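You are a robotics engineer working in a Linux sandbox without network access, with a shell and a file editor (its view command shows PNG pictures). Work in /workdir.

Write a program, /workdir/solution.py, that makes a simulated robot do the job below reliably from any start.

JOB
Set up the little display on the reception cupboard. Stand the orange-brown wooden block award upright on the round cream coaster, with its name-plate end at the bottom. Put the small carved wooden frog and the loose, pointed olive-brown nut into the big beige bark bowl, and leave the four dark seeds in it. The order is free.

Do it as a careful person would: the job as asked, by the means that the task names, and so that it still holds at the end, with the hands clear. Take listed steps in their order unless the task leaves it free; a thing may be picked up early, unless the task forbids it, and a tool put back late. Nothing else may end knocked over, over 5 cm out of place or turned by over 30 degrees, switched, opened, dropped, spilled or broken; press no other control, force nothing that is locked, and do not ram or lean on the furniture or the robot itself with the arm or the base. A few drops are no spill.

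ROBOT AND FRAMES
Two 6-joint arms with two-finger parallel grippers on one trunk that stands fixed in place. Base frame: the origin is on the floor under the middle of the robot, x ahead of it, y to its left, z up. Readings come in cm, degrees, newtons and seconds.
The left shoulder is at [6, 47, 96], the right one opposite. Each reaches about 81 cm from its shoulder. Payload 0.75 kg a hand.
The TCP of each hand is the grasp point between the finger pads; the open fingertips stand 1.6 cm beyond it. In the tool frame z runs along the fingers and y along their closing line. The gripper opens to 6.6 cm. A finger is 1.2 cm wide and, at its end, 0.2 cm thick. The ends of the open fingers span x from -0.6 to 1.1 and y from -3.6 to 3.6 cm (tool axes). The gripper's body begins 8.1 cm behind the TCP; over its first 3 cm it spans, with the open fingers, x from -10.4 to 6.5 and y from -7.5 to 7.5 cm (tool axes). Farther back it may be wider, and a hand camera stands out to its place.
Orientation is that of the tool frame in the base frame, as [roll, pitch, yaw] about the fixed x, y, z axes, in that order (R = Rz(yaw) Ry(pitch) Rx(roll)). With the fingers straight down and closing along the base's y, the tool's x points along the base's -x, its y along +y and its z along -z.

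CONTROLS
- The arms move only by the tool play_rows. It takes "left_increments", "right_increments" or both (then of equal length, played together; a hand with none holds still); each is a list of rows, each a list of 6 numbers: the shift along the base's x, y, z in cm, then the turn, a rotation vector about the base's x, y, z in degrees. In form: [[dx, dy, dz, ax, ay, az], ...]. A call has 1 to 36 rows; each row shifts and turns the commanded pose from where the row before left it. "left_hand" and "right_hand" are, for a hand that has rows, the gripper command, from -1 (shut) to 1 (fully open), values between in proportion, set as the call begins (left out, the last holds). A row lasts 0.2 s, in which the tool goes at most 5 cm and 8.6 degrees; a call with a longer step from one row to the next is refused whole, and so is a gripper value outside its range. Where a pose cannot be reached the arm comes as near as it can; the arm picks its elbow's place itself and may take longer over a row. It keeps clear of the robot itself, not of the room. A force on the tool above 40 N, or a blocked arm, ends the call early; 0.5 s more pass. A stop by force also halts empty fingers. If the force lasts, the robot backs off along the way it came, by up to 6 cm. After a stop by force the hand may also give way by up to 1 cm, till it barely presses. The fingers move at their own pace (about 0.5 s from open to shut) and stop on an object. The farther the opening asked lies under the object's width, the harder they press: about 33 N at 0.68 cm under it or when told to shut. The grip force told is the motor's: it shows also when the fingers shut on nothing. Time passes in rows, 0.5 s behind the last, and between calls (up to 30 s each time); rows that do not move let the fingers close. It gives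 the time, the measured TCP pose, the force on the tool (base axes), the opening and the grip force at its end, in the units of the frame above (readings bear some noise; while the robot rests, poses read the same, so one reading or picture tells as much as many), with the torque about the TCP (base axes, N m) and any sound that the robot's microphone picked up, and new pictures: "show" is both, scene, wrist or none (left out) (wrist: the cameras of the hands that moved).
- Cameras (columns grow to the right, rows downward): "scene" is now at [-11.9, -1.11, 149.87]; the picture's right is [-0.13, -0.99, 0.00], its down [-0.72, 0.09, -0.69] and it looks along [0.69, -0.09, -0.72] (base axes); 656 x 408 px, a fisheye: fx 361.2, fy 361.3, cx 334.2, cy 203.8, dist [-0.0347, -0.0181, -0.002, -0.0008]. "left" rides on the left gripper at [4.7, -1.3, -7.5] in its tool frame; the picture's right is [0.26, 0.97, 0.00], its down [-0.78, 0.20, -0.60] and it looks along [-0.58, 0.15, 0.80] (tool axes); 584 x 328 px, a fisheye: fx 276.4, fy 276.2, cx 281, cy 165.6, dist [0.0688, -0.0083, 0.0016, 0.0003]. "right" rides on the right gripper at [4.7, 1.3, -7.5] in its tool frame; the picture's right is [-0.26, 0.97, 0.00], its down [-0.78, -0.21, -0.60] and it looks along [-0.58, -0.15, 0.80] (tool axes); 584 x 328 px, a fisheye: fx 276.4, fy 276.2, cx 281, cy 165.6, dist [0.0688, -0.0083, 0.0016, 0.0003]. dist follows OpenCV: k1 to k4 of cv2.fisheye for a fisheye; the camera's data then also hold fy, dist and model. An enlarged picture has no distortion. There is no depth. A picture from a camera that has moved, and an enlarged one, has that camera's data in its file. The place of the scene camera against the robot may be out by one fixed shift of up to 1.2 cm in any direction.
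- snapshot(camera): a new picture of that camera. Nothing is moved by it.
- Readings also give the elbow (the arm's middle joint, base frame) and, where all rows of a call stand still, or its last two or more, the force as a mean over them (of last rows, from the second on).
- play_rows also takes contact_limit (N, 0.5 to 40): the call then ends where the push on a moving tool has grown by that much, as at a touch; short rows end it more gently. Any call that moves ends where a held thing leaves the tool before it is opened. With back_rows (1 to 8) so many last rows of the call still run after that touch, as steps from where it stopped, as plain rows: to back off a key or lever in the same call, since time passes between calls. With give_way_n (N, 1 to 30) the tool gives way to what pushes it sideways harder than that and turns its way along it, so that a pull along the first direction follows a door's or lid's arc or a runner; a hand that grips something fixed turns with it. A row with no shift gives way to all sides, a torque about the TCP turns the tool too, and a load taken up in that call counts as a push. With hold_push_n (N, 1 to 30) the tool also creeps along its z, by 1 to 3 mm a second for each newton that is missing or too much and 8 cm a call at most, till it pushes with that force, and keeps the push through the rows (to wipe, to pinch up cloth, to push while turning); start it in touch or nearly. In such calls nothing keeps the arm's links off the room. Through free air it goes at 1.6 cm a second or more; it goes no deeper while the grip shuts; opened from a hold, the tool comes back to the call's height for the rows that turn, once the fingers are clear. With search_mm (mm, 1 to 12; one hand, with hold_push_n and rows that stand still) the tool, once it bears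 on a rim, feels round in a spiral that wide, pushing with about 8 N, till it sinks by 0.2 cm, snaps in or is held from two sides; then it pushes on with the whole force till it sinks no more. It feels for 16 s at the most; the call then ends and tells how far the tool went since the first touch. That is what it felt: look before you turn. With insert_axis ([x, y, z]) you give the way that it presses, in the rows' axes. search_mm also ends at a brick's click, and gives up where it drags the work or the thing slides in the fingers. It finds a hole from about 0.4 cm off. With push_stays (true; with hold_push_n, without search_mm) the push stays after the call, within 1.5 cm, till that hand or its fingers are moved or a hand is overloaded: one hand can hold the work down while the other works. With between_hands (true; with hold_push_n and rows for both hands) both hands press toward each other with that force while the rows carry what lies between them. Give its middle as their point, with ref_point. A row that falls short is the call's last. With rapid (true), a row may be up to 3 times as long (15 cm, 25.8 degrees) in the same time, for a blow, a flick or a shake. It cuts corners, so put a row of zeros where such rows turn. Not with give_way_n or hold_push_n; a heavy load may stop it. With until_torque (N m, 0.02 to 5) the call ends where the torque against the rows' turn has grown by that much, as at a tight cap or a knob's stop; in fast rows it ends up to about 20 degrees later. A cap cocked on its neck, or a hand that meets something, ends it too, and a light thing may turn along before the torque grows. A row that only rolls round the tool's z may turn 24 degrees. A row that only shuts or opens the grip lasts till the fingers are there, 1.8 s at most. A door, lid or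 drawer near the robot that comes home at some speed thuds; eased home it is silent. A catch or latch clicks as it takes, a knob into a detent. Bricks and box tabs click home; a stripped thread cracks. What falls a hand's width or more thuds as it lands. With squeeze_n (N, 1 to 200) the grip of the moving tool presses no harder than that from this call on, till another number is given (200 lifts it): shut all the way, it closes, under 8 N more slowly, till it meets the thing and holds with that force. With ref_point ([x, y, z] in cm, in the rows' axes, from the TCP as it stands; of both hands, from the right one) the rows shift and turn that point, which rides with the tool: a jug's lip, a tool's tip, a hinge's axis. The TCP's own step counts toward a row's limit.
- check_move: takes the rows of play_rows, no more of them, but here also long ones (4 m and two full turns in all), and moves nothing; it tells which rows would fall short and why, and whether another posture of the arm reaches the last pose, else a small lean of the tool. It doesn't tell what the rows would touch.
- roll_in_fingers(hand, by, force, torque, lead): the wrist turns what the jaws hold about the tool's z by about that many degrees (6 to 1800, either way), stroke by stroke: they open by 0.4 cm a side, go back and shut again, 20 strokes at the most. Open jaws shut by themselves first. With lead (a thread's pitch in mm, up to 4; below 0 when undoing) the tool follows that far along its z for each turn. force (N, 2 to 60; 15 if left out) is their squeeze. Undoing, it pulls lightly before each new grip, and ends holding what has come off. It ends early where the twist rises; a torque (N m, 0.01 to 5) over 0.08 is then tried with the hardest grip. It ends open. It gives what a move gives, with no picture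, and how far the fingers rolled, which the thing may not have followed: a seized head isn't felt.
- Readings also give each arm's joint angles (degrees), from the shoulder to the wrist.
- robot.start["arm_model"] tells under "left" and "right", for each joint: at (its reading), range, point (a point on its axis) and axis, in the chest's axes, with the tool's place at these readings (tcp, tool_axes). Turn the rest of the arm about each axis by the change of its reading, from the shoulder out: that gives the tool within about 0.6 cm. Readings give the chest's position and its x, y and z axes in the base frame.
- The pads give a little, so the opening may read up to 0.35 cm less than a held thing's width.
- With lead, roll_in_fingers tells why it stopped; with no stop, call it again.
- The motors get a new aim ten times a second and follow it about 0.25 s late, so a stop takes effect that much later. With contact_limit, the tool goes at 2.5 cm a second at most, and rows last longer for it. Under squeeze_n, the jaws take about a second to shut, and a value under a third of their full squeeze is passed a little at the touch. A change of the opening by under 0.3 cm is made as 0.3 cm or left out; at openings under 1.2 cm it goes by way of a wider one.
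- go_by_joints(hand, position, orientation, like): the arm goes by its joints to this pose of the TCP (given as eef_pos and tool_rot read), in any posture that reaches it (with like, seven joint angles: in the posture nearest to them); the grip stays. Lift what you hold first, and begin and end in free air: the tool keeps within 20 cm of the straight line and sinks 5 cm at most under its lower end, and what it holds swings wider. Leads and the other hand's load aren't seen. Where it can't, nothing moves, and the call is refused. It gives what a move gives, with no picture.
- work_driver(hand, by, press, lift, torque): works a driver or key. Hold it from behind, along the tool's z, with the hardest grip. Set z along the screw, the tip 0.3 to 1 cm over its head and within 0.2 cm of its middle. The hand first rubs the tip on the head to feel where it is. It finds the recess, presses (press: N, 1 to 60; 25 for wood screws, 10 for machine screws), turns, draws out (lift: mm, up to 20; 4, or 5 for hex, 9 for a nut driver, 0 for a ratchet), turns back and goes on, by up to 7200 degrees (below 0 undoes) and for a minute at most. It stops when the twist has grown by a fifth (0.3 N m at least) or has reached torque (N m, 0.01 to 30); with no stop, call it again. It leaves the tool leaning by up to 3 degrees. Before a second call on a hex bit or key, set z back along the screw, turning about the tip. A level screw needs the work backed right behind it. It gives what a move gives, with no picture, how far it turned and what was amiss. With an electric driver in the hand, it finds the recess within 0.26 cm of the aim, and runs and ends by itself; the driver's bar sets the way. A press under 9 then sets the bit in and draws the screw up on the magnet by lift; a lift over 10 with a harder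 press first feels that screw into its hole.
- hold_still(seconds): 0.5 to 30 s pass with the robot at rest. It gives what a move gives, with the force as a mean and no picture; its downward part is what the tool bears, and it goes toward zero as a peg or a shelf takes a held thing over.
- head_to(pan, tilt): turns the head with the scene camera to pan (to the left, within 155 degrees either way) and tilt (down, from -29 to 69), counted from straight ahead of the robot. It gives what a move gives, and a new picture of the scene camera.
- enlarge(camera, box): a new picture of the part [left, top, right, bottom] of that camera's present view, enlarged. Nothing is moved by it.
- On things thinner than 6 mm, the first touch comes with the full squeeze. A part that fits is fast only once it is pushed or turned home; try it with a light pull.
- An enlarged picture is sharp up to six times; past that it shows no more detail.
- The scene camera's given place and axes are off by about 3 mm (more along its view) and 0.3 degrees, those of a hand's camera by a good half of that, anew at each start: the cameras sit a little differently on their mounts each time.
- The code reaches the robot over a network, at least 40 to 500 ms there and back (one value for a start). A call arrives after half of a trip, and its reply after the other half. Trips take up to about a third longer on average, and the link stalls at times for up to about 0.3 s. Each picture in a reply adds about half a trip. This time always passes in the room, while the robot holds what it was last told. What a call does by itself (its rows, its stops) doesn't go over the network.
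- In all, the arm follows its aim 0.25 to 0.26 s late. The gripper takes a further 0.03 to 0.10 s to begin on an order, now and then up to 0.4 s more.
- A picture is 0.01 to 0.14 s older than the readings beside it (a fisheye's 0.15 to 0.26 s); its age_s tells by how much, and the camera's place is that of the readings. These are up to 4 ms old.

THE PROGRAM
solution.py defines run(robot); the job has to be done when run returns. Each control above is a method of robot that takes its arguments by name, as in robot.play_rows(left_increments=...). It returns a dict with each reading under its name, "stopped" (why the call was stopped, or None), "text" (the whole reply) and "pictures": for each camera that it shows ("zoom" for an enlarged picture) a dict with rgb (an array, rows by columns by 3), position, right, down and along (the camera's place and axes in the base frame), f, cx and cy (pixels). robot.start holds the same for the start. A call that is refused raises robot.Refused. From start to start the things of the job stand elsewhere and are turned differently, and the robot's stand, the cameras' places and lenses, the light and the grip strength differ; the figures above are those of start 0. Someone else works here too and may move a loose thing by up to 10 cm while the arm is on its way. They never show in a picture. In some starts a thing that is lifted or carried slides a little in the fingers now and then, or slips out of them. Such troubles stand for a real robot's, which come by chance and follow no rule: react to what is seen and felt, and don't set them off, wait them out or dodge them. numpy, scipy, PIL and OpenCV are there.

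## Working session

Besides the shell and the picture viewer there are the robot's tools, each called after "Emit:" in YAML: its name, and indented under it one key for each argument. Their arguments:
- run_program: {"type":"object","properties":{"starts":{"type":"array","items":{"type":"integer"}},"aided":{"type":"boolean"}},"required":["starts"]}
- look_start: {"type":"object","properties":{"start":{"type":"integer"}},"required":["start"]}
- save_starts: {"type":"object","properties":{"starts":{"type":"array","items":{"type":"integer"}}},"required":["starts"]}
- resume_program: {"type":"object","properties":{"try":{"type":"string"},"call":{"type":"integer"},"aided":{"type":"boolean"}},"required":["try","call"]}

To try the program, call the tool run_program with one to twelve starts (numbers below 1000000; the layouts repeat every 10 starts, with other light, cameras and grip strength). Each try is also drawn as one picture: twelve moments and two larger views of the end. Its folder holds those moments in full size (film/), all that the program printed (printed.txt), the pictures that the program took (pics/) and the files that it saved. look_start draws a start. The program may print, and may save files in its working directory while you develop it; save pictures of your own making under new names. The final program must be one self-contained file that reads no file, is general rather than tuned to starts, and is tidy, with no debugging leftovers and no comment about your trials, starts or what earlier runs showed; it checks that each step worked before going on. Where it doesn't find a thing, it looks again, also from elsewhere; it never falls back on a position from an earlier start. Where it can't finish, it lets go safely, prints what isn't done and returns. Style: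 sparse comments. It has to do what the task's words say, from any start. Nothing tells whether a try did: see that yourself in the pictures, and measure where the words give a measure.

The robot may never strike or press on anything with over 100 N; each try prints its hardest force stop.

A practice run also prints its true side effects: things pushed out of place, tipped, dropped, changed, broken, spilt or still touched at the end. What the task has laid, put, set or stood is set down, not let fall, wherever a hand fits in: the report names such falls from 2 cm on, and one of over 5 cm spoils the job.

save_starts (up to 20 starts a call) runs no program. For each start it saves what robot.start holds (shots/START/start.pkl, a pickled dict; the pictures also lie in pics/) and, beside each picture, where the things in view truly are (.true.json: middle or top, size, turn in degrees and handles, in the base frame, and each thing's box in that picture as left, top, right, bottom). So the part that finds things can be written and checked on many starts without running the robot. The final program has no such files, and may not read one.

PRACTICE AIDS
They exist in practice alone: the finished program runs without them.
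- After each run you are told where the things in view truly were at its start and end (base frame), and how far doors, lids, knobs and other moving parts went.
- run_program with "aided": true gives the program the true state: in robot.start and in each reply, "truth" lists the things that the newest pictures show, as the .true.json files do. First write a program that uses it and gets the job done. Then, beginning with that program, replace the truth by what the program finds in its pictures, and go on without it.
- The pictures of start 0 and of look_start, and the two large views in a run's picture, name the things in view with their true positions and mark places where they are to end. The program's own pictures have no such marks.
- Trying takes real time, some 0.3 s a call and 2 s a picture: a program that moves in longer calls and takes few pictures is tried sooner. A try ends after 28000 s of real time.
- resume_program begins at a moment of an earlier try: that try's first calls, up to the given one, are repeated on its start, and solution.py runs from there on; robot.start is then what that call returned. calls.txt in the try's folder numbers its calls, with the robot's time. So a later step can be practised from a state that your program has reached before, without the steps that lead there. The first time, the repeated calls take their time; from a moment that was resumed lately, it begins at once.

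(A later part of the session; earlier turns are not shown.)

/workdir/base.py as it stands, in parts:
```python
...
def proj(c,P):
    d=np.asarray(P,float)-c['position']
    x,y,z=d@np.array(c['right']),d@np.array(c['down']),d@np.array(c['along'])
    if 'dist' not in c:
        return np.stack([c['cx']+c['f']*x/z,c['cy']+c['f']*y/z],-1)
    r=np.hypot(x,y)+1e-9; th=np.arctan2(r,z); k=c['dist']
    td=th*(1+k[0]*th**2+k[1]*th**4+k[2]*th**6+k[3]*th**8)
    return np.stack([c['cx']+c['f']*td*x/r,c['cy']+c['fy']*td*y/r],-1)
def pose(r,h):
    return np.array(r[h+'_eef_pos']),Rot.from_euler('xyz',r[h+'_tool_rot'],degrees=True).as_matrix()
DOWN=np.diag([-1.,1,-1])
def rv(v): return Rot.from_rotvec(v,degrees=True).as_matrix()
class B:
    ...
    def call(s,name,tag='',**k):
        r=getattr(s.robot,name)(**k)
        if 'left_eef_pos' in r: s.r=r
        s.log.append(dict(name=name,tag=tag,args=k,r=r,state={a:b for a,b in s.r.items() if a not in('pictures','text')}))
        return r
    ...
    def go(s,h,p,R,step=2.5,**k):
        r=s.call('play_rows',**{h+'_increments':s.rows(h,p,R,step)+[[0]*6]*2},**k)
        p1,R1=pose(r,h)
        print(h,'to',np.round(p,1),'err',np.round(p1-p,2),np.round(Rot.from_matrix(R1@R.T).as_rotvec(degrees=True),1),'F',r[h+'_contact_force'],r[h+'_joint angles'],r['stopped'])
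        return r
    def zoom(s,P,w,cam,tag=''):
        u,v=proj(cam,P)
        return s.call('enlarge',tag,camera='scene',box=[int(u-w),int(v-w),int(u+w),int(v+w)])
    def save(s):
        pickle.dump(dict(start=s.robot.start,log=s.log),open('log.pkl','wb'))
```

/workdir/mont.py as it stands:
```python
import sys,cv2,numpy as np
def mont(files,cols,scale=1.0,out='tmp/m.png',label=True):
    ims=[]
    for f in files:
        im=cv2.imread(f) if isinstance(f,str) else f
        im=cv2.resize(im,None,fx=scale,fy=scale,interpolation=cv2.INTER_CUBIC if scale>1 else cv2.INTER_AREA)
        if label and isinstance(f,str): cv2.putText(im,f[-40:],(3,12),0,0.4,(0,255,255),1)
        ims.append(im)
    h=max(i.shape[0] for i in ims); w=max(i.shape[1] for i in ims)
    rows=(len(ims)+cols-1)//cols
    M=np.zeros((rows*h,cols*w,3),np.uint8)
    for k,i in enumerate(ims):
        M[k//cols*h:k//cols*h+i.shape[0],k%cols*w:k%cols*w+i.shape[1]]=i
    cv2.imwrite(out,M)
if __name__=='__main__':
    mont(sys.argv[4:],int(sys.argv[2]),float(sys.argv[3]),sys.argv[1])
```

View /workdir/tmp/a.png

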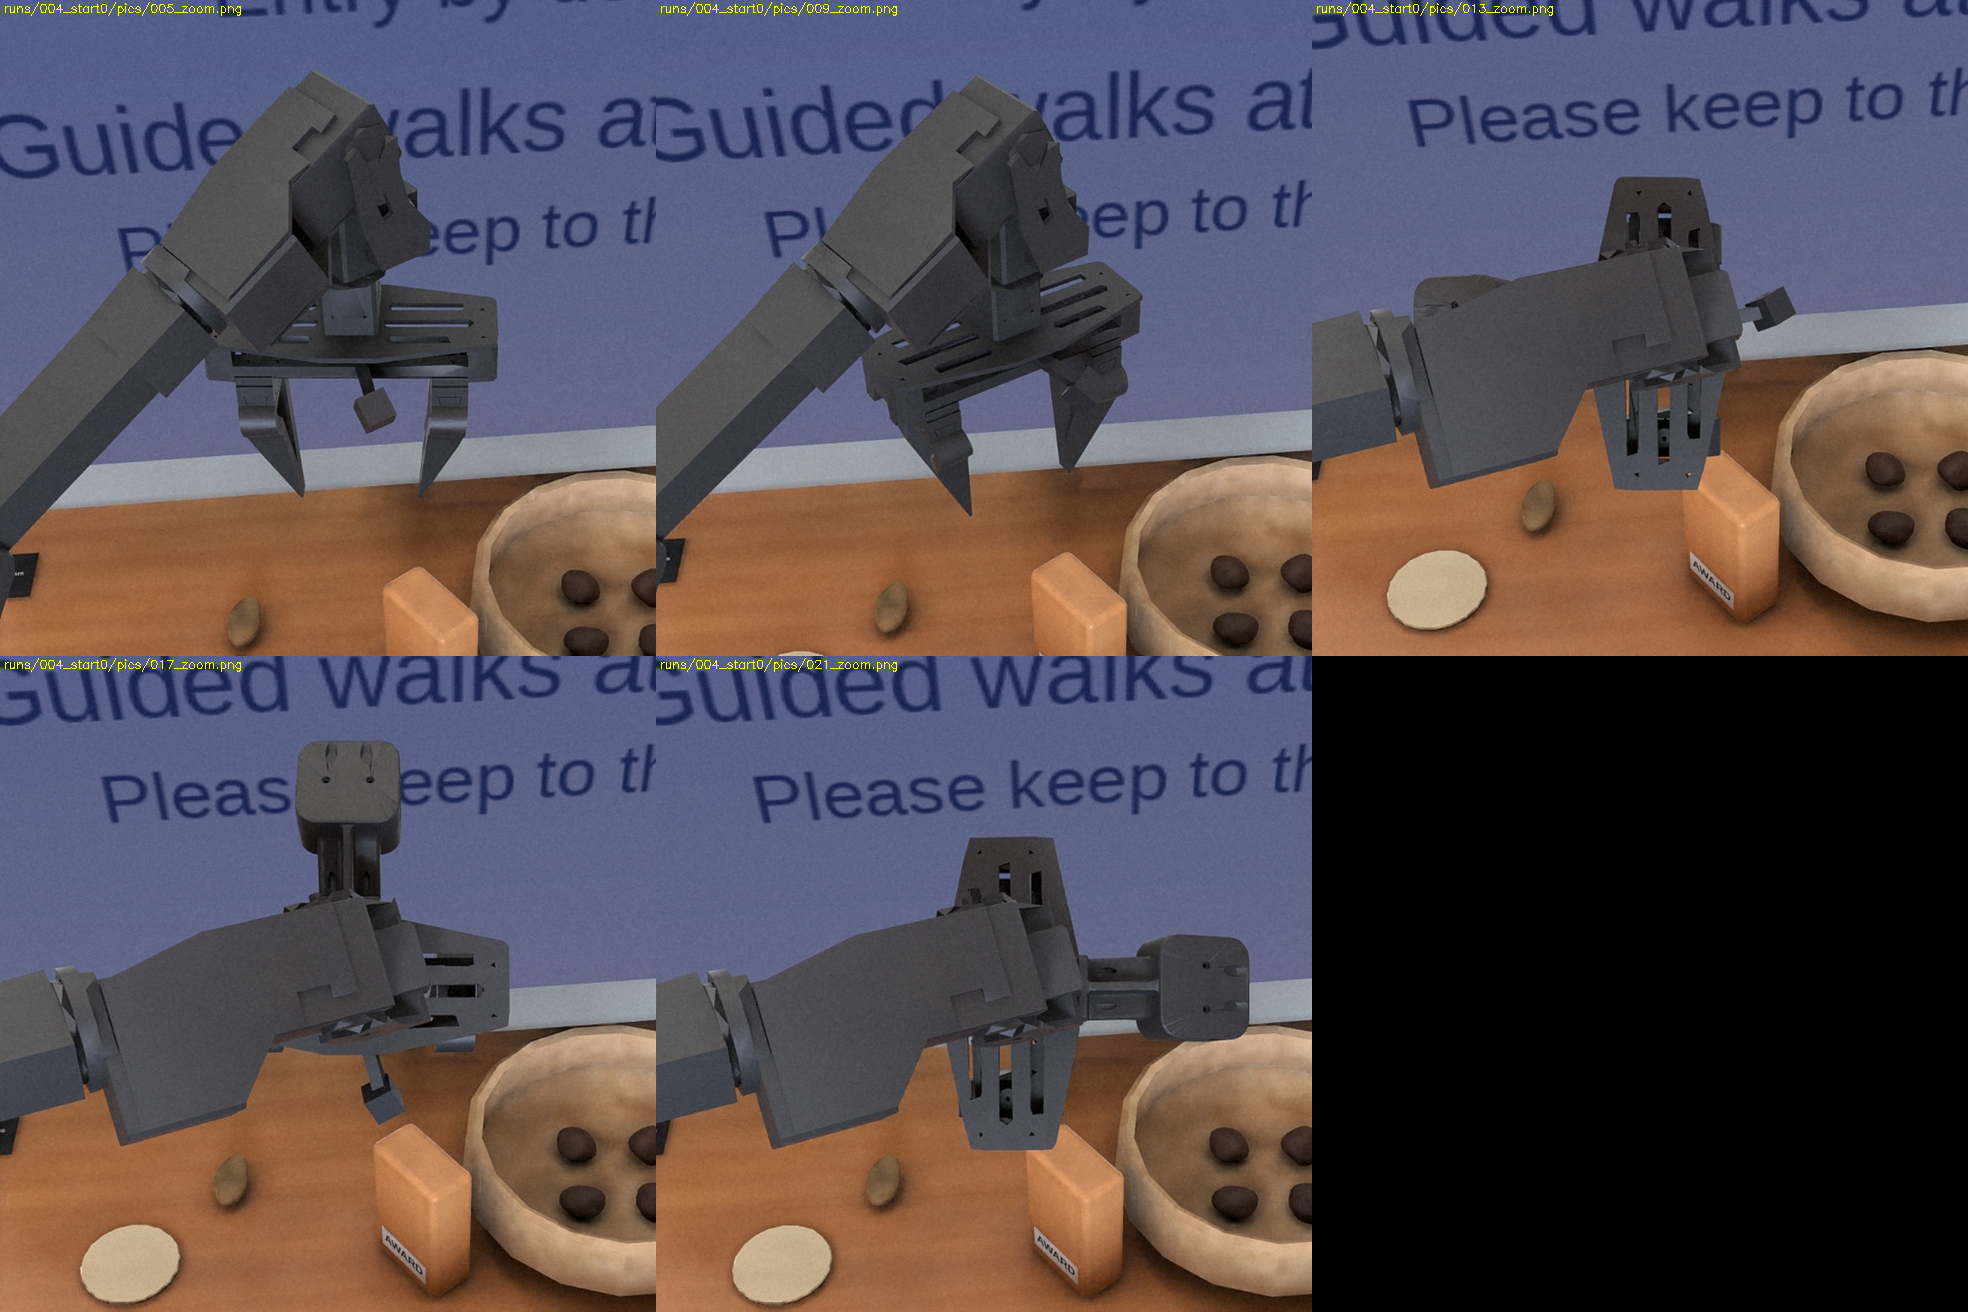

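```bash
cd /workdir; cat >> base.py <<'E'
SH={'left':np.array([6,47,96.]),'right':np.array([6,-47,96.])}
def ik(h,p,R):
    w=np.array(p)-20*R[:,2]-SH[h]
    a=np.arctan2(w[1],w[0]); r=np.hypot(w[0],w[1]); d=np.linalg.norm(w)
    L1,L2,o=30.594,30.0,np.arctan2(6,30)
    if d>L1+L2-0.01: return None,d
    q2=np.arctan2(r,w[2])-np.arccos((L1**2+d*d-L2**2)/(2*L1*d))-o
    q3=np.pi-np.arccos((L1**2+L2**2-d*d)/(2*L1*L2))+o
    F=Rot.from_euler('ZY',[a,q2+q3-np.pi/2]).as_matrix()
    M=F.T@np.stack([R[:,2],R[:,1],-R[:,0]],1)
    q5=np.arccos(M[0,0]); q4=np.arctan2(M[1,0],-M[2,0]); q6=np.arctan2(M[0,1],M[0,2])
    q=np.degrees([a,q2,q3,q4,q5,q6])
    if h=='left': q*=[-1,1,1,-1,1,-1]
    return q,d
def leaned(h,p,yaw,lean):
    d=np.array(p)-SH[h]; a=np.arctan2(d[1],d[0])
    return rv(-lean*np.array([-np.sin(a),np.cos(a),0]))@rv([0,0,yaw])@DOWN
def truth(r):
    return {t['name'].split()[-1]:t for t in r['truth']}
E
cat > body.py <<'E'
def run(robot):
    b=B(robot)
    s=robot.start
    b.call('play_rows',left_increments=[list((np.array([28,48,108])-s['left_eef_pos'])/14)+[0,0,0]]*14,right_increments=[list((np.array([28,-52,108])-s['right_eef_pos'])/14)+[0,0,0]]*14)
    r=b.call('head_to','head',pan=0,tilt=52); c=r['pictures']['scene']; T=truth(r)
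    b.zoom([50,22,72],100,c,'ovL'); b.zoom([50,-22,72],100,c,'ovR')
    for n in ['award','frog','nut']:
        if n in T: b.zoom(T[n]['centre'],55,c,n)
    for h,n,z in [('left','award',88),('left','nut',86),('left','coaster',86),('right','frog',84),('right','bowl',86)]:
        if n not in T: continue
        p=np.array(T[n]['centre']); p[2]=z
        d=p-SH[h]; az=np.degrees(np.arctan2(d[1],d[0]))
        for lean in range(0,60,3):
            R=leaned(h,p,az+(180 if n in('nut','bowl') else 0)*0+(-70 if h=='left' else 70)*(n in('nut','bowl')),lean)
            P=p-(z-T[n]['centre'][2])*0.5*(R[:,2]*[1,1,0])+1.5*R[:,0]
            q,dd=ik(h,P,R)
            if q is not None and dd<58 and q[1]<66: break
        print(n,lean,np.round(q,1))
        b.go(h,P+[0,0,3],R)
        b.go(h,P,R)
        b.call('snapshot','hand_'+n,camera=h)
        b.zoom(P*0.5+np.array(T[n]['centre'])*0.5,80,c,'with_'+n)
        if n=='coaster': b.go(h,[28,48,100],DOWN)
    b.save()
E
cat base.py body.py > solution.py
python3 - <<'E'
from base import *
d=pickle.load(open('shots/0/start.pkl','rb'))
for h in SH: print(ik(h,*pose(d,h)),d[h+'_joint angles'])
for e in pickle.load(open('runs/004_start0/log.pkl','rb'))['log'][10:22:3]:
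    print(np.round(ik('left',*pose(e['state'],'left'))[0],1),e['state']['left_joint angles'])
# screen geometry from start 4
import json
for s in range(20):
  for c in ['scene','right','left']:
    for t in json.load(open(f'shots/{s}/pics/000_{c}.true.json'))['things']:
        if 'key' in t['name']: print(s,t)
E
```

```text
(array([ 5.01269394e+01,  7.41181000e+00,  7.70917365e+01, -1.36460704e-02,
        9.61366188e+01,  5.01238110e+01]), np.float64(50.88217415882374)) [50.2, 7.5, 0.0, 77.0, 0.0, 96.1, 50.1]
(array([5.21725573e+01, 1.82827055e+01, 7.78299642e+01, 9.33366093e-03,
       8.45275723e+01, 5.21698700e+01]), np.float64(50.66916208652737)) [52.2, 18.4, 0.0, 77.7, 0.0, 84.6, 52.1]
[ 65.   21.9  73.7 -43.6  69.2 165.2] [64.9, 22.1, 0.0, 73.6, -43.6, 69.1, 165.2]
[ 64.4  21.8  72.4 -42.9  69.3  74.2] [64.3, 21.9, 0.0, 72.3, -42.7, 69.3, 74.1]
[ 64.4  21.8  72.7 -43.   69.  -15.6] [64.4, 21.9, 0.0, 72.5, -43.0, 69.0, -15.6]
[ 58.7  47.9  15.8 -22.7 113.7  16.6] [58.7, 48.6, 0.0, 14.7, -22.8, 114.2, 16.4]
4 {'name': 'screen standby key', 'centre': [66.6, -44.4, 81.8], 'handles': [[66.3, -44.5, 81.8]], 'moves': 'slides', 'axis': [0.99, 0.11, 0.0], 'now': -0.0, 'shut_open': [0.0, 0.3]}
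4 {'name': 'screen standby key', 'centre': [66.6, -44.4, 81.8], 'handles': [[66.3, -44.5, 81.8]], 'moves': 'slides', 'axis': [0.99, 0.11, 0.0], 'now': -0.0, 'shut_open': [0.0, 0.3], 'box': [183, 263, 198, 275]}
4 {'name': 'screen standby key', 'centre': [66.6, -44.4, 81.8], 'handles': [[66.3, -44.5, 81.8]], 'moves': 'slides', 'axis': [0.99, 0.11, 0.0], 'now': -0.0, 'shut_open': [0.0, 0.3]}
14 {'name': 'screen standby key', 'centre': [66.6, -44.4, 81.8], 'handles': [[66.3, -44.5, 81.8]], 'moves': 'slides', 'axis': [0.99, 0.11, 0.0], 'now': -0.0, 'shut_open': [0.0, 0.3]}
14 {'name': 'screen standby key', 'centre': [66.6, -44.4, 81.8], 'handles': [[66.3, -44.5, 81.8]], 'moves': 'slides', 'axis': [0.99, 0.11, 0.0], 'now': -0.0, 'shut_open': [0.0, 0.3], 'box': [185, 261, 199, 273]}
14 {'name': 'screen standby key', 'centre': [66.6, -44.4, 81.8], 'handles': [[66.3, -44.5, 81.8]], 'moves': 'slides', 'axis': [0.99, 0.11, 0.0], 'now': -0.0, 'shut_open': [0.0, 0.3]}
17 {'name': 'screen standby key', 'centre': [66.6, -44.4, 81.8], 'handles': [[66.3, -44.5, 81.8]], 'moves': 'slides', 'axis': [0.99, 0.11, 0.0], 'now': -0.0, 'shut_open': [0.0, 0.3]}
17 {'name': 'screen standby key', 'centre': [66.6, -44.4, 81.8], 'handles': [[66.3, -44.5, 81.8]], 'moves': 'slides', 'axis': [0.99, 0.11, 0.0], 'now': -0.0, 'shut_open': [0.0, 0.3], 'box': [189, 270, 203, 282]}
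17 {'name': 'screen standby key', 'centre': [66.6, -44.4, 81.8], 'handles': [[66.3, -44.5, 81.8]], 'moves': 'slides', 'axis': [0.99, 0.11, 0.0], 'now': -0.0, 'shut_open': [0.0, 0.3]}
```

```bash
cd /workdir; cat > util.py <<'E'
from base import *
import json
from mont import mont
def load(p):
    c=json.load(open(p[:-4]+'.json'))
    for k in('position','right','down','along'): c[k]=np.array(c[k])
    c['rgb']=cv2.imread(p)[:,:,::-1].copy(); return c
def ray(c,uv):
    uv=np.asarray(uv,float)
    x=(uv[...,0]-c['cx'])/c['f']; y=(uv[...,1]-c['cy'])/c.get('fy',c['f'])
    if 'dist' in c:
        td=np.hypot(x,y)+1e-9; th=td.copy(); k=c['dist']
        for _ in range(12): th=td/(1+k[0]*th**2+k[1]*th**4+k[2]*th**6+k[3]*th**8)
        x,y,z=np.sin(th)*x/td,np.sin(th)*y/td,np.cos(th)
    else: z=np.ones_like(x)
    return x[...,None]*c['right']+y[...,None]*c['down']+z[...,None]*c['along']
def onz(c,uv,z):
    d=ray(c,uv); return c['position']+d*((z-c['position'][2])/d[...,2])[...,None]
def topdown(c,z,x0=25,x1=85,y0=-65,y1=60,s=8):
    X,Y=np.meshgrid(np.arange(x1,x0,-1/s),np.arange(y1,y0,-1/s),indexing='ij')
    uv=proj(c,np.stack([X,Y,np.full_like(X,z)],-1)).astype(np.float32)
    im=cv2.remap(c['rgb'][:,:,::-1],uv[...,0],uv[...,1],cv2.INTER_CUBIC)
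    for x in range(x0+5,x1,10): cv2.line(im,(0,(x1-x)*s),(im.shape[1],(x1-x)*s),(0,255,0),1); cv2.putText(im,str(x),(2,(x1-x)*s),0,.4,(0,255,255))
    for y in range(-60,y1,10): cv2.line(im,((y1-y)*s,0),((y1-y)*s,im.shape[0]),(0,255,0),1); cv2.putText(im,str(y),((y1-y)*s,10),0,.4,(0,255,255))
    return im
E
python3 - <<'E'
from util import *
c=load('runs/003_start2/pics/002_scene.png')
z=load('runs/003_start2/pics/007_zoom.png')
print(proj(z,[66.6,-44.4,81.8]))
mont([topdown(c,70),topdown(z,70),topdown(z,80)],1,1,'tmp/a.png')
E
```

```text
[648.97057217 189.943107  ]
```

View /workdir/tmp/a.png

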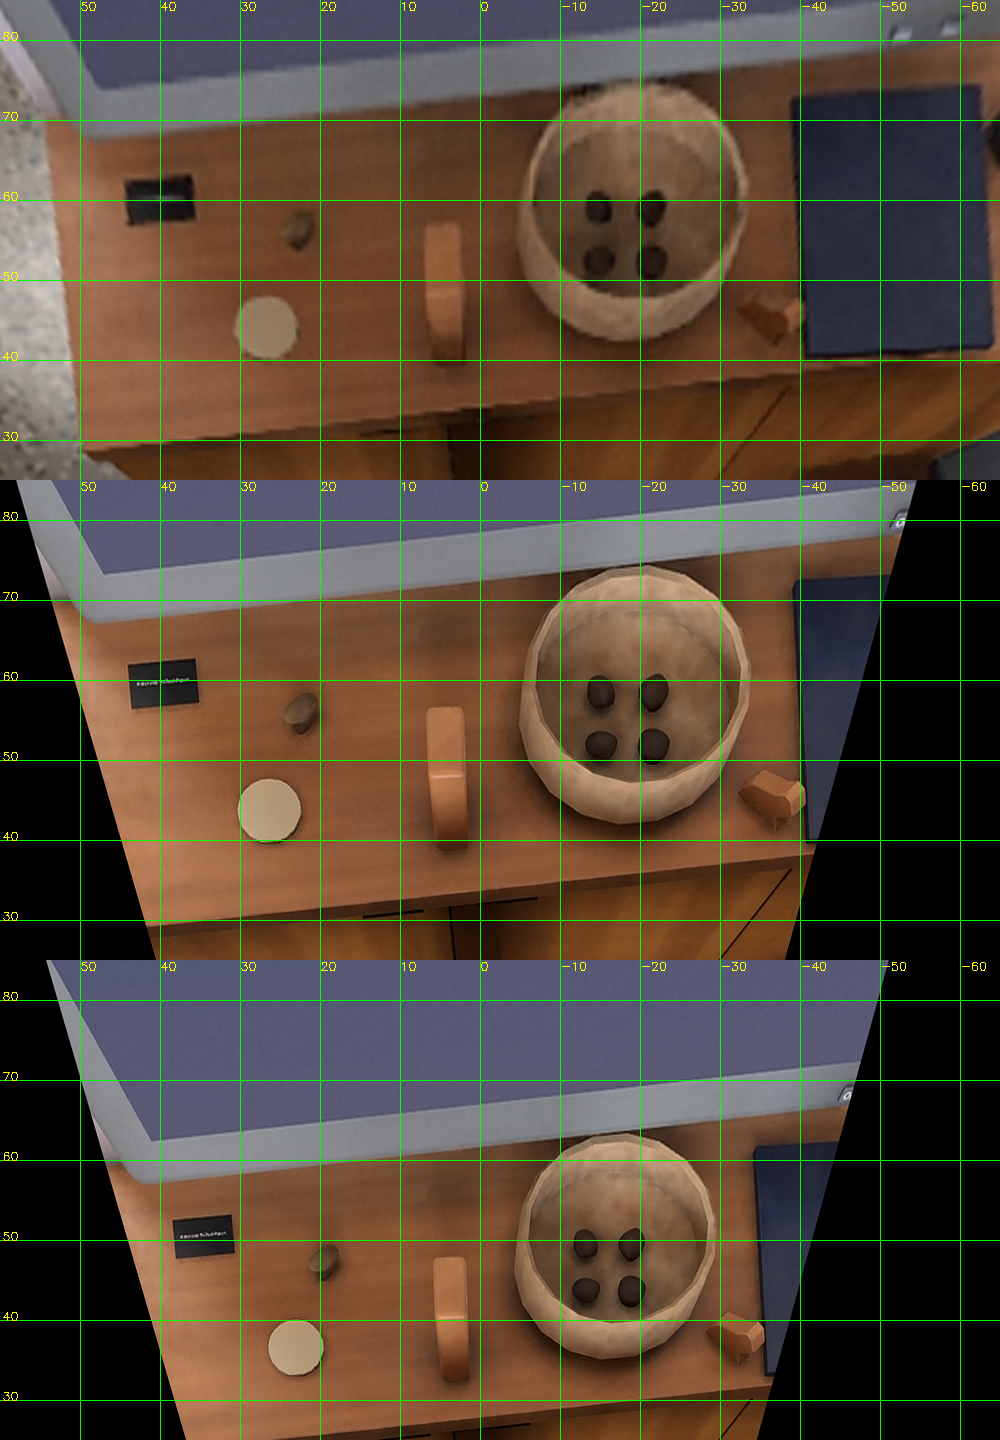

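```bash
cd /workdir; cat > body.py <<'E'
def run(robot):
    b=B(robot)
    s=robot.start
    b.call('play_rows',left_increments=[list((np.array([28,48,108])-s['left_eef_pos'])/14)+[0,0,0]]*14,right_increments=[list((np.array([28,-52,108])-s['right_eef_pos'])/14)+[0,0,0]]*14)
    r=b.call('head_to','head',pan=0,tilt=52); c=r['pictures']['scene']; T=truth(r)
    b.zoom([50,22,72],100,c,'ovL'); b.zoom([50,-22,72],100,c,'ovR')
    for n in ['award','frog','nut']:
        if n in T: b.zoom(T[n]['centre'],55,c,n)
    b.zoom(T['bowl']['centre'],62,c,'bowl')
    for h,n,z,lean in [('left','award',90,25),('left','nut',91,40),('left','coaster',86,10),('right','frog',83,10),('right','bowl',88,30)]:
        if n not in T: continue
        p=np.array(T[n]['centre'])
        d=p-SH[h]; az=np.degrees(np.arctan2(d[1],d[0]))
        R=leaned(h,p,az,lean)
        if n=='bowl': p=p-[4,3,0]
        P=p+R[:,2]*(z-p[2])/R[2,2]+1.5*R[:,0]
        print(n,lean,ik(h,P,R))
        if n in('award','frog'): b.go(h,P+[-4,0,8],R)
        b.go(h,P+[0,0,2],R)
        b.go(h,P,R)
        b.call('snapshot','hand_'+n,camera=h)
        b.zoom(P*0.5+np.array(T[n]['centre'])*0.5,80,c,'with_'+n)
        if n=='coaster': b.go(h,[28,48,100],DOWN)
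    if abs(T['award']['yaw']+140)<1:
        b.go('right',[30,-45,105],DOWN)
        P=np.array([32,-8,105.])
        b.go('left',[32,15,105],DOWN)
        v=P+[0,8,0]-c['position']; v[1]=0; v/=np.linalg.norm(v)
        for y,g in ((np.array([v[2],0,-v[0]]),1),(v,1),(-np.array([v[2],0,-v[0]]),-0.3)):
            zt=np.array([0,-1.,0]); R=np.stack([np.cross(y,zt),y,zt],1)
            print(ik('left',P,R))
            b.go('left',P,R,left_hand=g); b.go('left',P,R)
            b.zoom(P+[0,9,0],85,c,'side')
    b.save()
E
cat base.py body.py > solution.py; python3 - <<'E'
from base import *
P=np.array([32,-8,105.]); v=P+[0,8,0]-[-12.45,0,149]; v[1]=0; v/=np.linalg.norm(v)
for y in (np.array([v[2],0,-v[0]]),v,-np.array([v[2],0,-v[0]]),-v):
    zt=np.array([0,-1.,0]); R=np.stack([np.cross(y,zt),y,zt],1); print(np.round(ik('left',P,R)[0]),R[:,0].round(2))
E
```

```text
[ 53.  25.  97. 125.  47.  -1.] [-0.71  0.    0.7 ]
[ 53.  25.  97. 125.  47. -91.] [-0.7  -0.   -0.71]
[ 53.  25.  97. 125.  47. 179.] [ 0.71  0.   -0.7 ]
[ 53.  25.  97. 125.  47.  89.] [0.7  0.   0.71]
```

```bash
cd /workdir; sed -i 's/for y,g in .*/for y,g in ((-v,1),(np.array([v[2],0,-v[0]]),1),(v,1)):/' body.py; cat base.py body.py > solution.py
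```

```text
(no output)
```

Emit:
run_program:
  starts: [10]
  aided: true

```text
start 10: the program ran to its end; ended at 61 s after 42 calls; force stops 0; side effects: none; picture: runs/005_start10/film.png
truly, at the start (base frame, cm): gum block award middle [49.7, 2.5, 76.2], turned -140.0 degrees; coaster middle [49.2, 26.3, 70.2], turned -100.0 degrees; wooden frog middle [43.9, -26.0, 72.5], turned 128.0 degrees; paperbark bowl middle [57.2, -13.8, 73.9], turned -135.0 degrees; bunya nut middle [57.2, 19.0, 71.2], turned -95.0 degrees; black bean seed middle [54.0, -17.0, 72.5], turned -135.0 degrees; black bean seed middle [54.0, -10.6, 72.5], turned 75.0 degrees; black bean seed middle [60.4, -17.0, 72.5], turned -65.0 degrees; black bean seed middle [60.4, -10.6, 72.5], turned 5.0 degrees
truly, at the end (base frame, cm): gum block award middle [49.7, 2.5, 76.2], turned -140.0 degrees; coaster middle [49.2, 26.3, 70.2], turned -100.0 degrees; wooden frog middle [43.9, -26.0, 72.5], turned 128.0 degrees; paperbark bowl middle [57.2, -13.8, 73.9], turned -135.0 degrees; bunya nut middle [57.2, 19.0, 71.2], turned -95.0 degrees; black bean seed middle [54.0, -10.6, 72.5], turned 75.0 degrees; black bean seed middle [54.0, -17.0, 72.5], turned -135.0 degrees; black bean seed middle [60.4, -10.6, 72.5], turned 5.0 degrees; black bean seed middle [60.4, -17.0, 72.5], turned -65.0 degrees
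truly, parts that move: screen standby key slides from 0 (shut) to 3 (open) mm: -0 at the start, -0 to -0 on the way, -0 at the end; screen next key slides from 0 (shut) to 3 (open) mm: -0 at the start, -0 to -0 on the way, -0 at the end
2.8, -1.0, 0.9] [-1.8, -24.1, 0.0, 125.1, 0.2, 79.2, -1.6] None
frog 10 (array([ 2.89903856e+01,  1.71620351e+01,  1.15832837e+02, -1.38819293e-15,
        3.70051280e+01,  9.95457774e-15]), np.float64(37.09009147037454))
right to [ 37.  -27.6  90.7] err [-0.36 -0.29  0.42] [-0.2 -0.5 -0.3] F [-7.4, -6.2, 1.8] [32.5, 1.2, 0.0, 118.9, -1.4, 49.7, 4.4] None
right to [ 41.  -27.6  84.7] err [-0.35  0.04 -0.03] [ 0.1 -0.   0. ] F [-10.7, -4.1, 4.4] [29.3, 14.3, 0.0, 115.5, 0.1, 40.1, 0.1] None
right to [ 41.  -27.6  82.7] err [ 0.15 -0.01  0.06] [0.2 0.  0.2] F [-6.8, -2.3, 3.5] [28.7, 17.3, 0.0, 115.5, 0.4, 37.1, -0.8] None
bowl 30 (array([ 32.42721109,  14.55314555, 114.64263878,   0.75120262,
        20.80692709,  -1.16439732]), np.float64(37.58569762789042))
right to [ 45.3 -21.9  89.2] err [-0.16 -0.27 -1.8 ] [-1.3  2.  -0.2] F [1.3, -0.4, -7.0] [32.2, 14.6, 0.0, 113.1, 0.5, 24.8, -1.1] None
right to [ 45.3 -21.9  87.2] err [0.39 0.19 0.41] [ 0.2 -0.7  0. ] F [13.5, 6.4, -3.8] [32.4, 14.6, 0.0, 113.8, 0.4, 20.9, -1.0] None
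right to [ 30 -45 105] err [0.25 0.52 0.97] [-0.1 -0.9  0.1] F [1.3, 1.7, -8.9] [6.1, -22.4, 0.0, 112.5, -0.2, 89.0, 6.0] None
left to [ 32  15 105] err [-0.08  0.26  0.04] [ 0.5 -0.4  0. ] F [-9.0, 13.9, -8.9] [51.0, 10.0, 0.0, 79.1, -0.6, 91.2, 51.0] None
(array([ 53.39292519,  24.82658276,  96.74779583, 125.17820464,
        46.85032334,  88.84439247]), np.float64(44.51965857910413))
left to [ 32.  -8. 105.] err [ 0.12 -0.28 -0.8 ] [ 2.   0.7 -0.4] F [7.1, -7.3, -0.5] [53.4, 25.7, 0.0, 95.6, 122.6, 45.6, 91.5] None
left to [ 32.  -8. 105.] err [ 0.17 -0.08 -0.85] [0.6 0.5 0.5] F [8.1, -12.1, -1.4] [53.5, 25.7, 0.0, 96.8, 125.9, 46.5, 88.3] None
(array([ 53.39292519,  24.82658276,  96.74779583, 125.17820464,
        46.85032334,  -1.15560753]), np.float64(44.51965857910413))
left to [ 32.  -8. 105.] err [-0.23  0.   -1.1 ] [ 3.1  1.1 -2.1] F [-0.1, 0.4, -9.3] [52.9, 25.6, 0.0, 95.6, 119.4, 46.4, 4.1] None
left to [ 32.  -8. 105.] err [ 0.43 -0.11  0.23] [ 0.1 -0.4  0.2] F [7.2, -10.2, -5.9] [53.1, 25.2, 0.0, 95.6, 124.5, 46.4, -0.7] None
(array([ 53.39292519,  24.82658276,  96.74779583, 125.17820464,
        46.85032334, -91.15560753]), np.float64(44.51965857910413))
left to [ 32.  -8. 105.] err [-0.44  0.   -0.22] [ 2.9  0.5 -3.2] F [-0.4, 0.6, -8.8] [52.7, 24.9, 0.0, 94.9, 117.2, 46.8, -84.1] None
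left to [ 32.  -8. 105.] err [ 0.41 -0.05  0.51] [-0.5 -0.8  0.4] F [12.2, -13.8, -5.3] [53.2, 24.9, 0.0, 95.8, 125.1, 46.6, -91.5] None
```

```bash
cd /workdir; head -14 runs/005_start10/printed.txt | cut -c1-200; cat > v1.py <<'E'
from util import *
import sys
L=pickle.load(open(sys.argv[1]+'/log.pkl','rb'))['log']
ims=[]
for e in L:
    if e['tag']=='side':
        c=e['r']['pictures']['zoom']; p,R=pose(e['state'],'left')
        v=(p-c['position']); ax=0 if abs(v@R[:,0])<abs(v@R[:,1]) else 1
        s=22
        A,Z=np.meshgrid(np.arange(-14,14,1/s),np.arange(-25,4,1/s),indexing='ij')
        uv=proj(c,p+A[...,None]*R[:,ax]+Z[...,None]*R[:,2]).astype(np.float32)
        im=cv2.remap(c['rgb'][:,:,::-1],uv[...,0],uv[...,1],cv2.INTER_CUBIC); im=np.clip(im*1.7,0,255).astype(np.uint8)
        for a in range(-14,14,2): cv2.line(im,(0,(a+14)*s),(999,(a+14)*s),(0,160,0),1); cv2.putText(im,'xy'[ax]+str(a),(2,(a+14)*s),0,.4,(0,255,255))
        for z in range(-24,4,2): cv2.line(im,((z+25)*s,0),((z+25)*s,999),(0,160,0),1); cv2.putText(im,str(z),((z+25)*s,10),0,.4,(0,255,255))
        ims.append(im)
mont(ims,3,1,'tmp/a.png')
ims=[]
for e in L:
    if e['tag'].startswith('hand_'):
        c=list(e['r']['pictures'].values())[0]; im=c['rgb'][:,:,::-1].copy()
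        for t in e['r']['truth']:
            if 'size' in t:
                for z in t['foot_top_z']:
                    u=proj(c,t['centre'][:2]+[z]); cv2.circle(im,tuple(int(x) for x in u),2,(0,255,0),-1)
        ims.append(im)
mont(ims,3,1,'tmp/b.png')
E
python3 v1.py runs/005_start10
```

```text
award 25 (array([ 4.55196754e+01,  2.68100760e+01,  8.79754196e+01, -5.54927173e-16,
        4.02145045e+01,  2.75564631e-15]), np.float64(47.53269743736643))
left to [40.2  8.1 97.4] err [-0.48  0.53 -0.42] [0.4 0.4 0.3] F [-9.8, 11.7, -1.2] [49.4, 15.9, 0.0, 89.7, -2.3, 49.9, 5.2] None
left to [44.2  8.1 91.4] err [-0.19 -0.08 -0.18] [-0.1  0.1 -0.3] F [-12.7, 11.0, 0.8] [45.7, 25.4, 0.0, 86.5, 0.1, 43.1, -0.2] None
left to [44.2  8.1 89.4] err [ 0.36 -0.24  0.5 ] [-0.7 -0.6 -0.2] F [0.9, -2.4, 6.2] [45.3, 26.9, 0.0, 87.0, 0.4, 40.2, -0.7] None
nut 40 (array([ 2.86731465e+01, -4.99845591e-02,  1.33544096e+02, -1.21897306e-13,
        6.50588850e+00,  8.78576416e-14]), np.float64(29.272817039230148))
left to [41.6 27.5 92. ] err [-0.1  -0.   -1.06] [0.9 1.2 0.1] F [11.9, -8.5, -2.8] [28.9, -1.3, 0.0, 131.8, -1.9, 11.0, 2.0] None
left to [41.6 27.5 90. ] err [ 0.17 -0.02  0.93] [-0.6 -1.2  0.1] F [2.2, -2.3, 4.9] [28.6, -1.2, 0.0, 133.4, -0.9, 6.6, 0.9] None
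coaster 10 (array([ 2.56021876e+01,  1.89883101e+01,  1.05482326e+02, -2.15659590e-15,
        4.55293637e+01,  5.58877011e-15]), np.float64(41.26058604782484))
left to [45.4 28.1 87.7] err [-0.43  0.23 -0.05] [-0.1 -0.  -0.1] F [-13.6, 6.6, -1.6] [25.5, 16.3, 0.0, 105.4, 0.1, 48.3, -0.2] None
left to [45.4 28.1 85.7] err [-0.03  0.04  0.  ] [0.1 0.3 0. ] F [-9.6, 5.5, 3.3] [25.6, 19.2, 0.0, 105.2, 0.0, 45.9, -0.1] None
left to [ 28  48 100] err [ 0.56 -0.39  0.13] [-0.2  0.1  0.2] F [12.8, -1.0, 0.9] [-1.8, -24.1, 0.0, 125.1, 0.2, 79.2, -1.6] None
```

View /workdir/tmp/a.png

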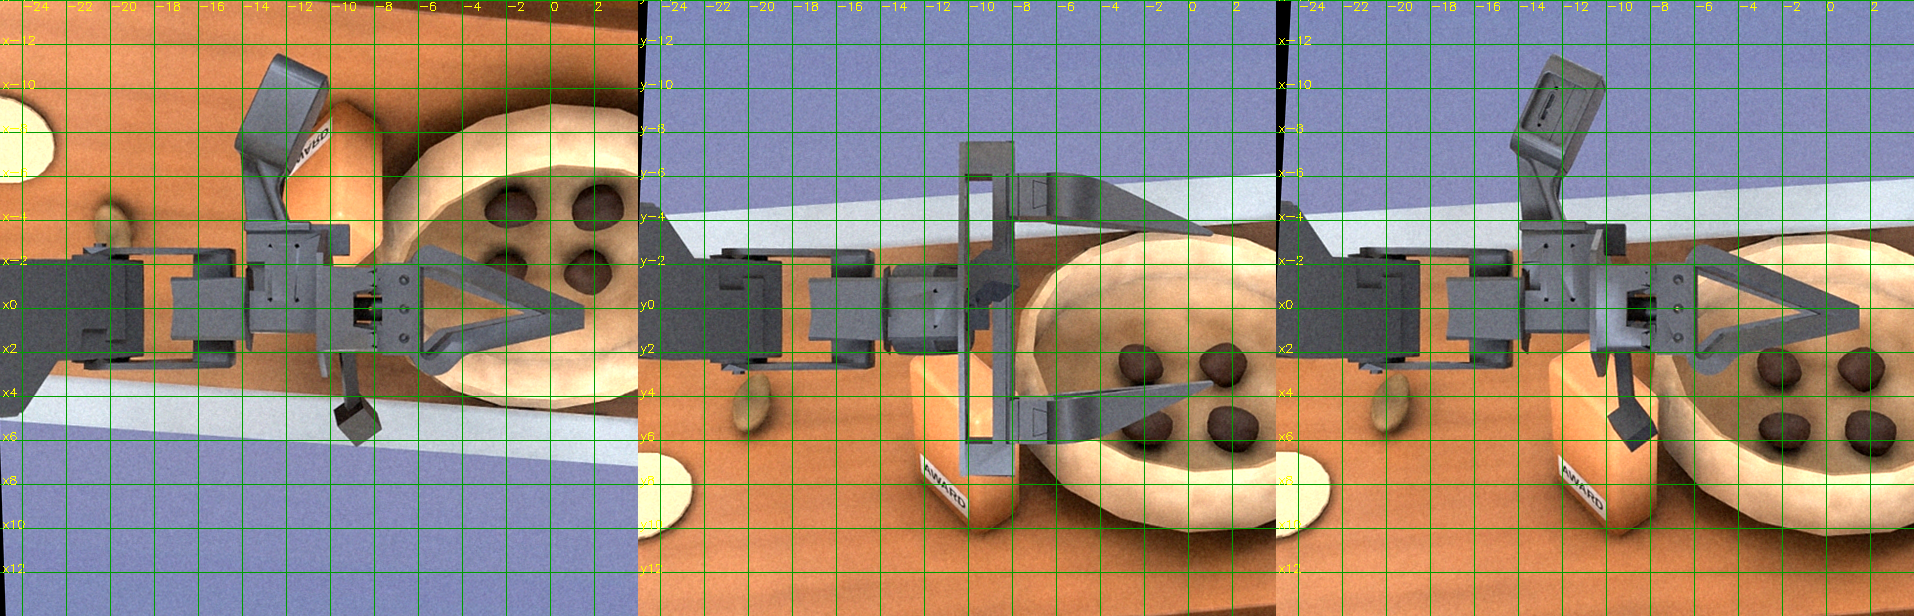

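View /workdir/tmp/b.png

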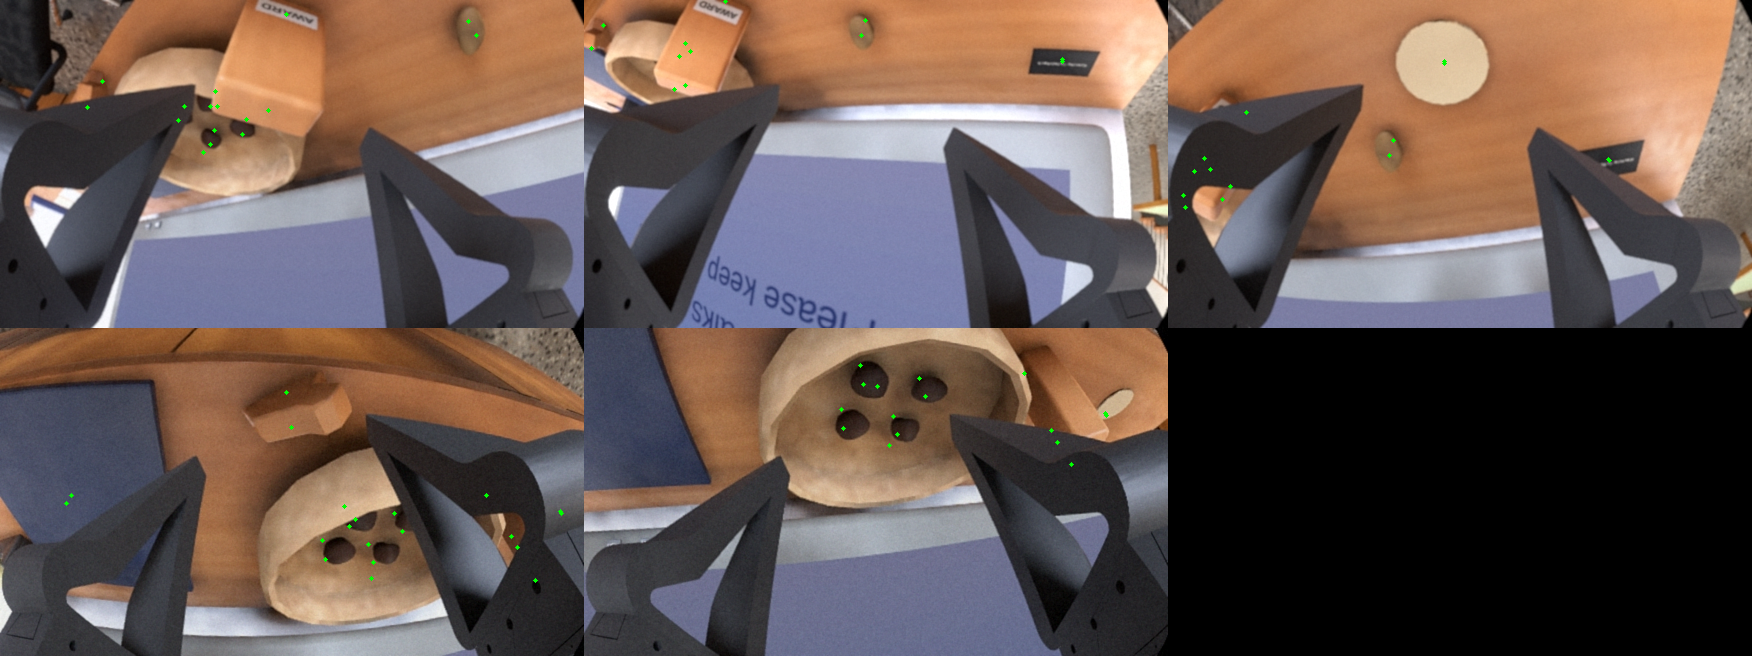

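```bash
cd /workdir; sed -i "s/if abs(T\['award'\]\['yaw'\]+140)<1:/if False:/" body.py; (echo "import builtins
_f=open('out.txt','w')
def print(*a): builtins.print(*a,file=_f,flush=True)"; cat base.py body.py) > solution.py
```

```text
(no output)
```

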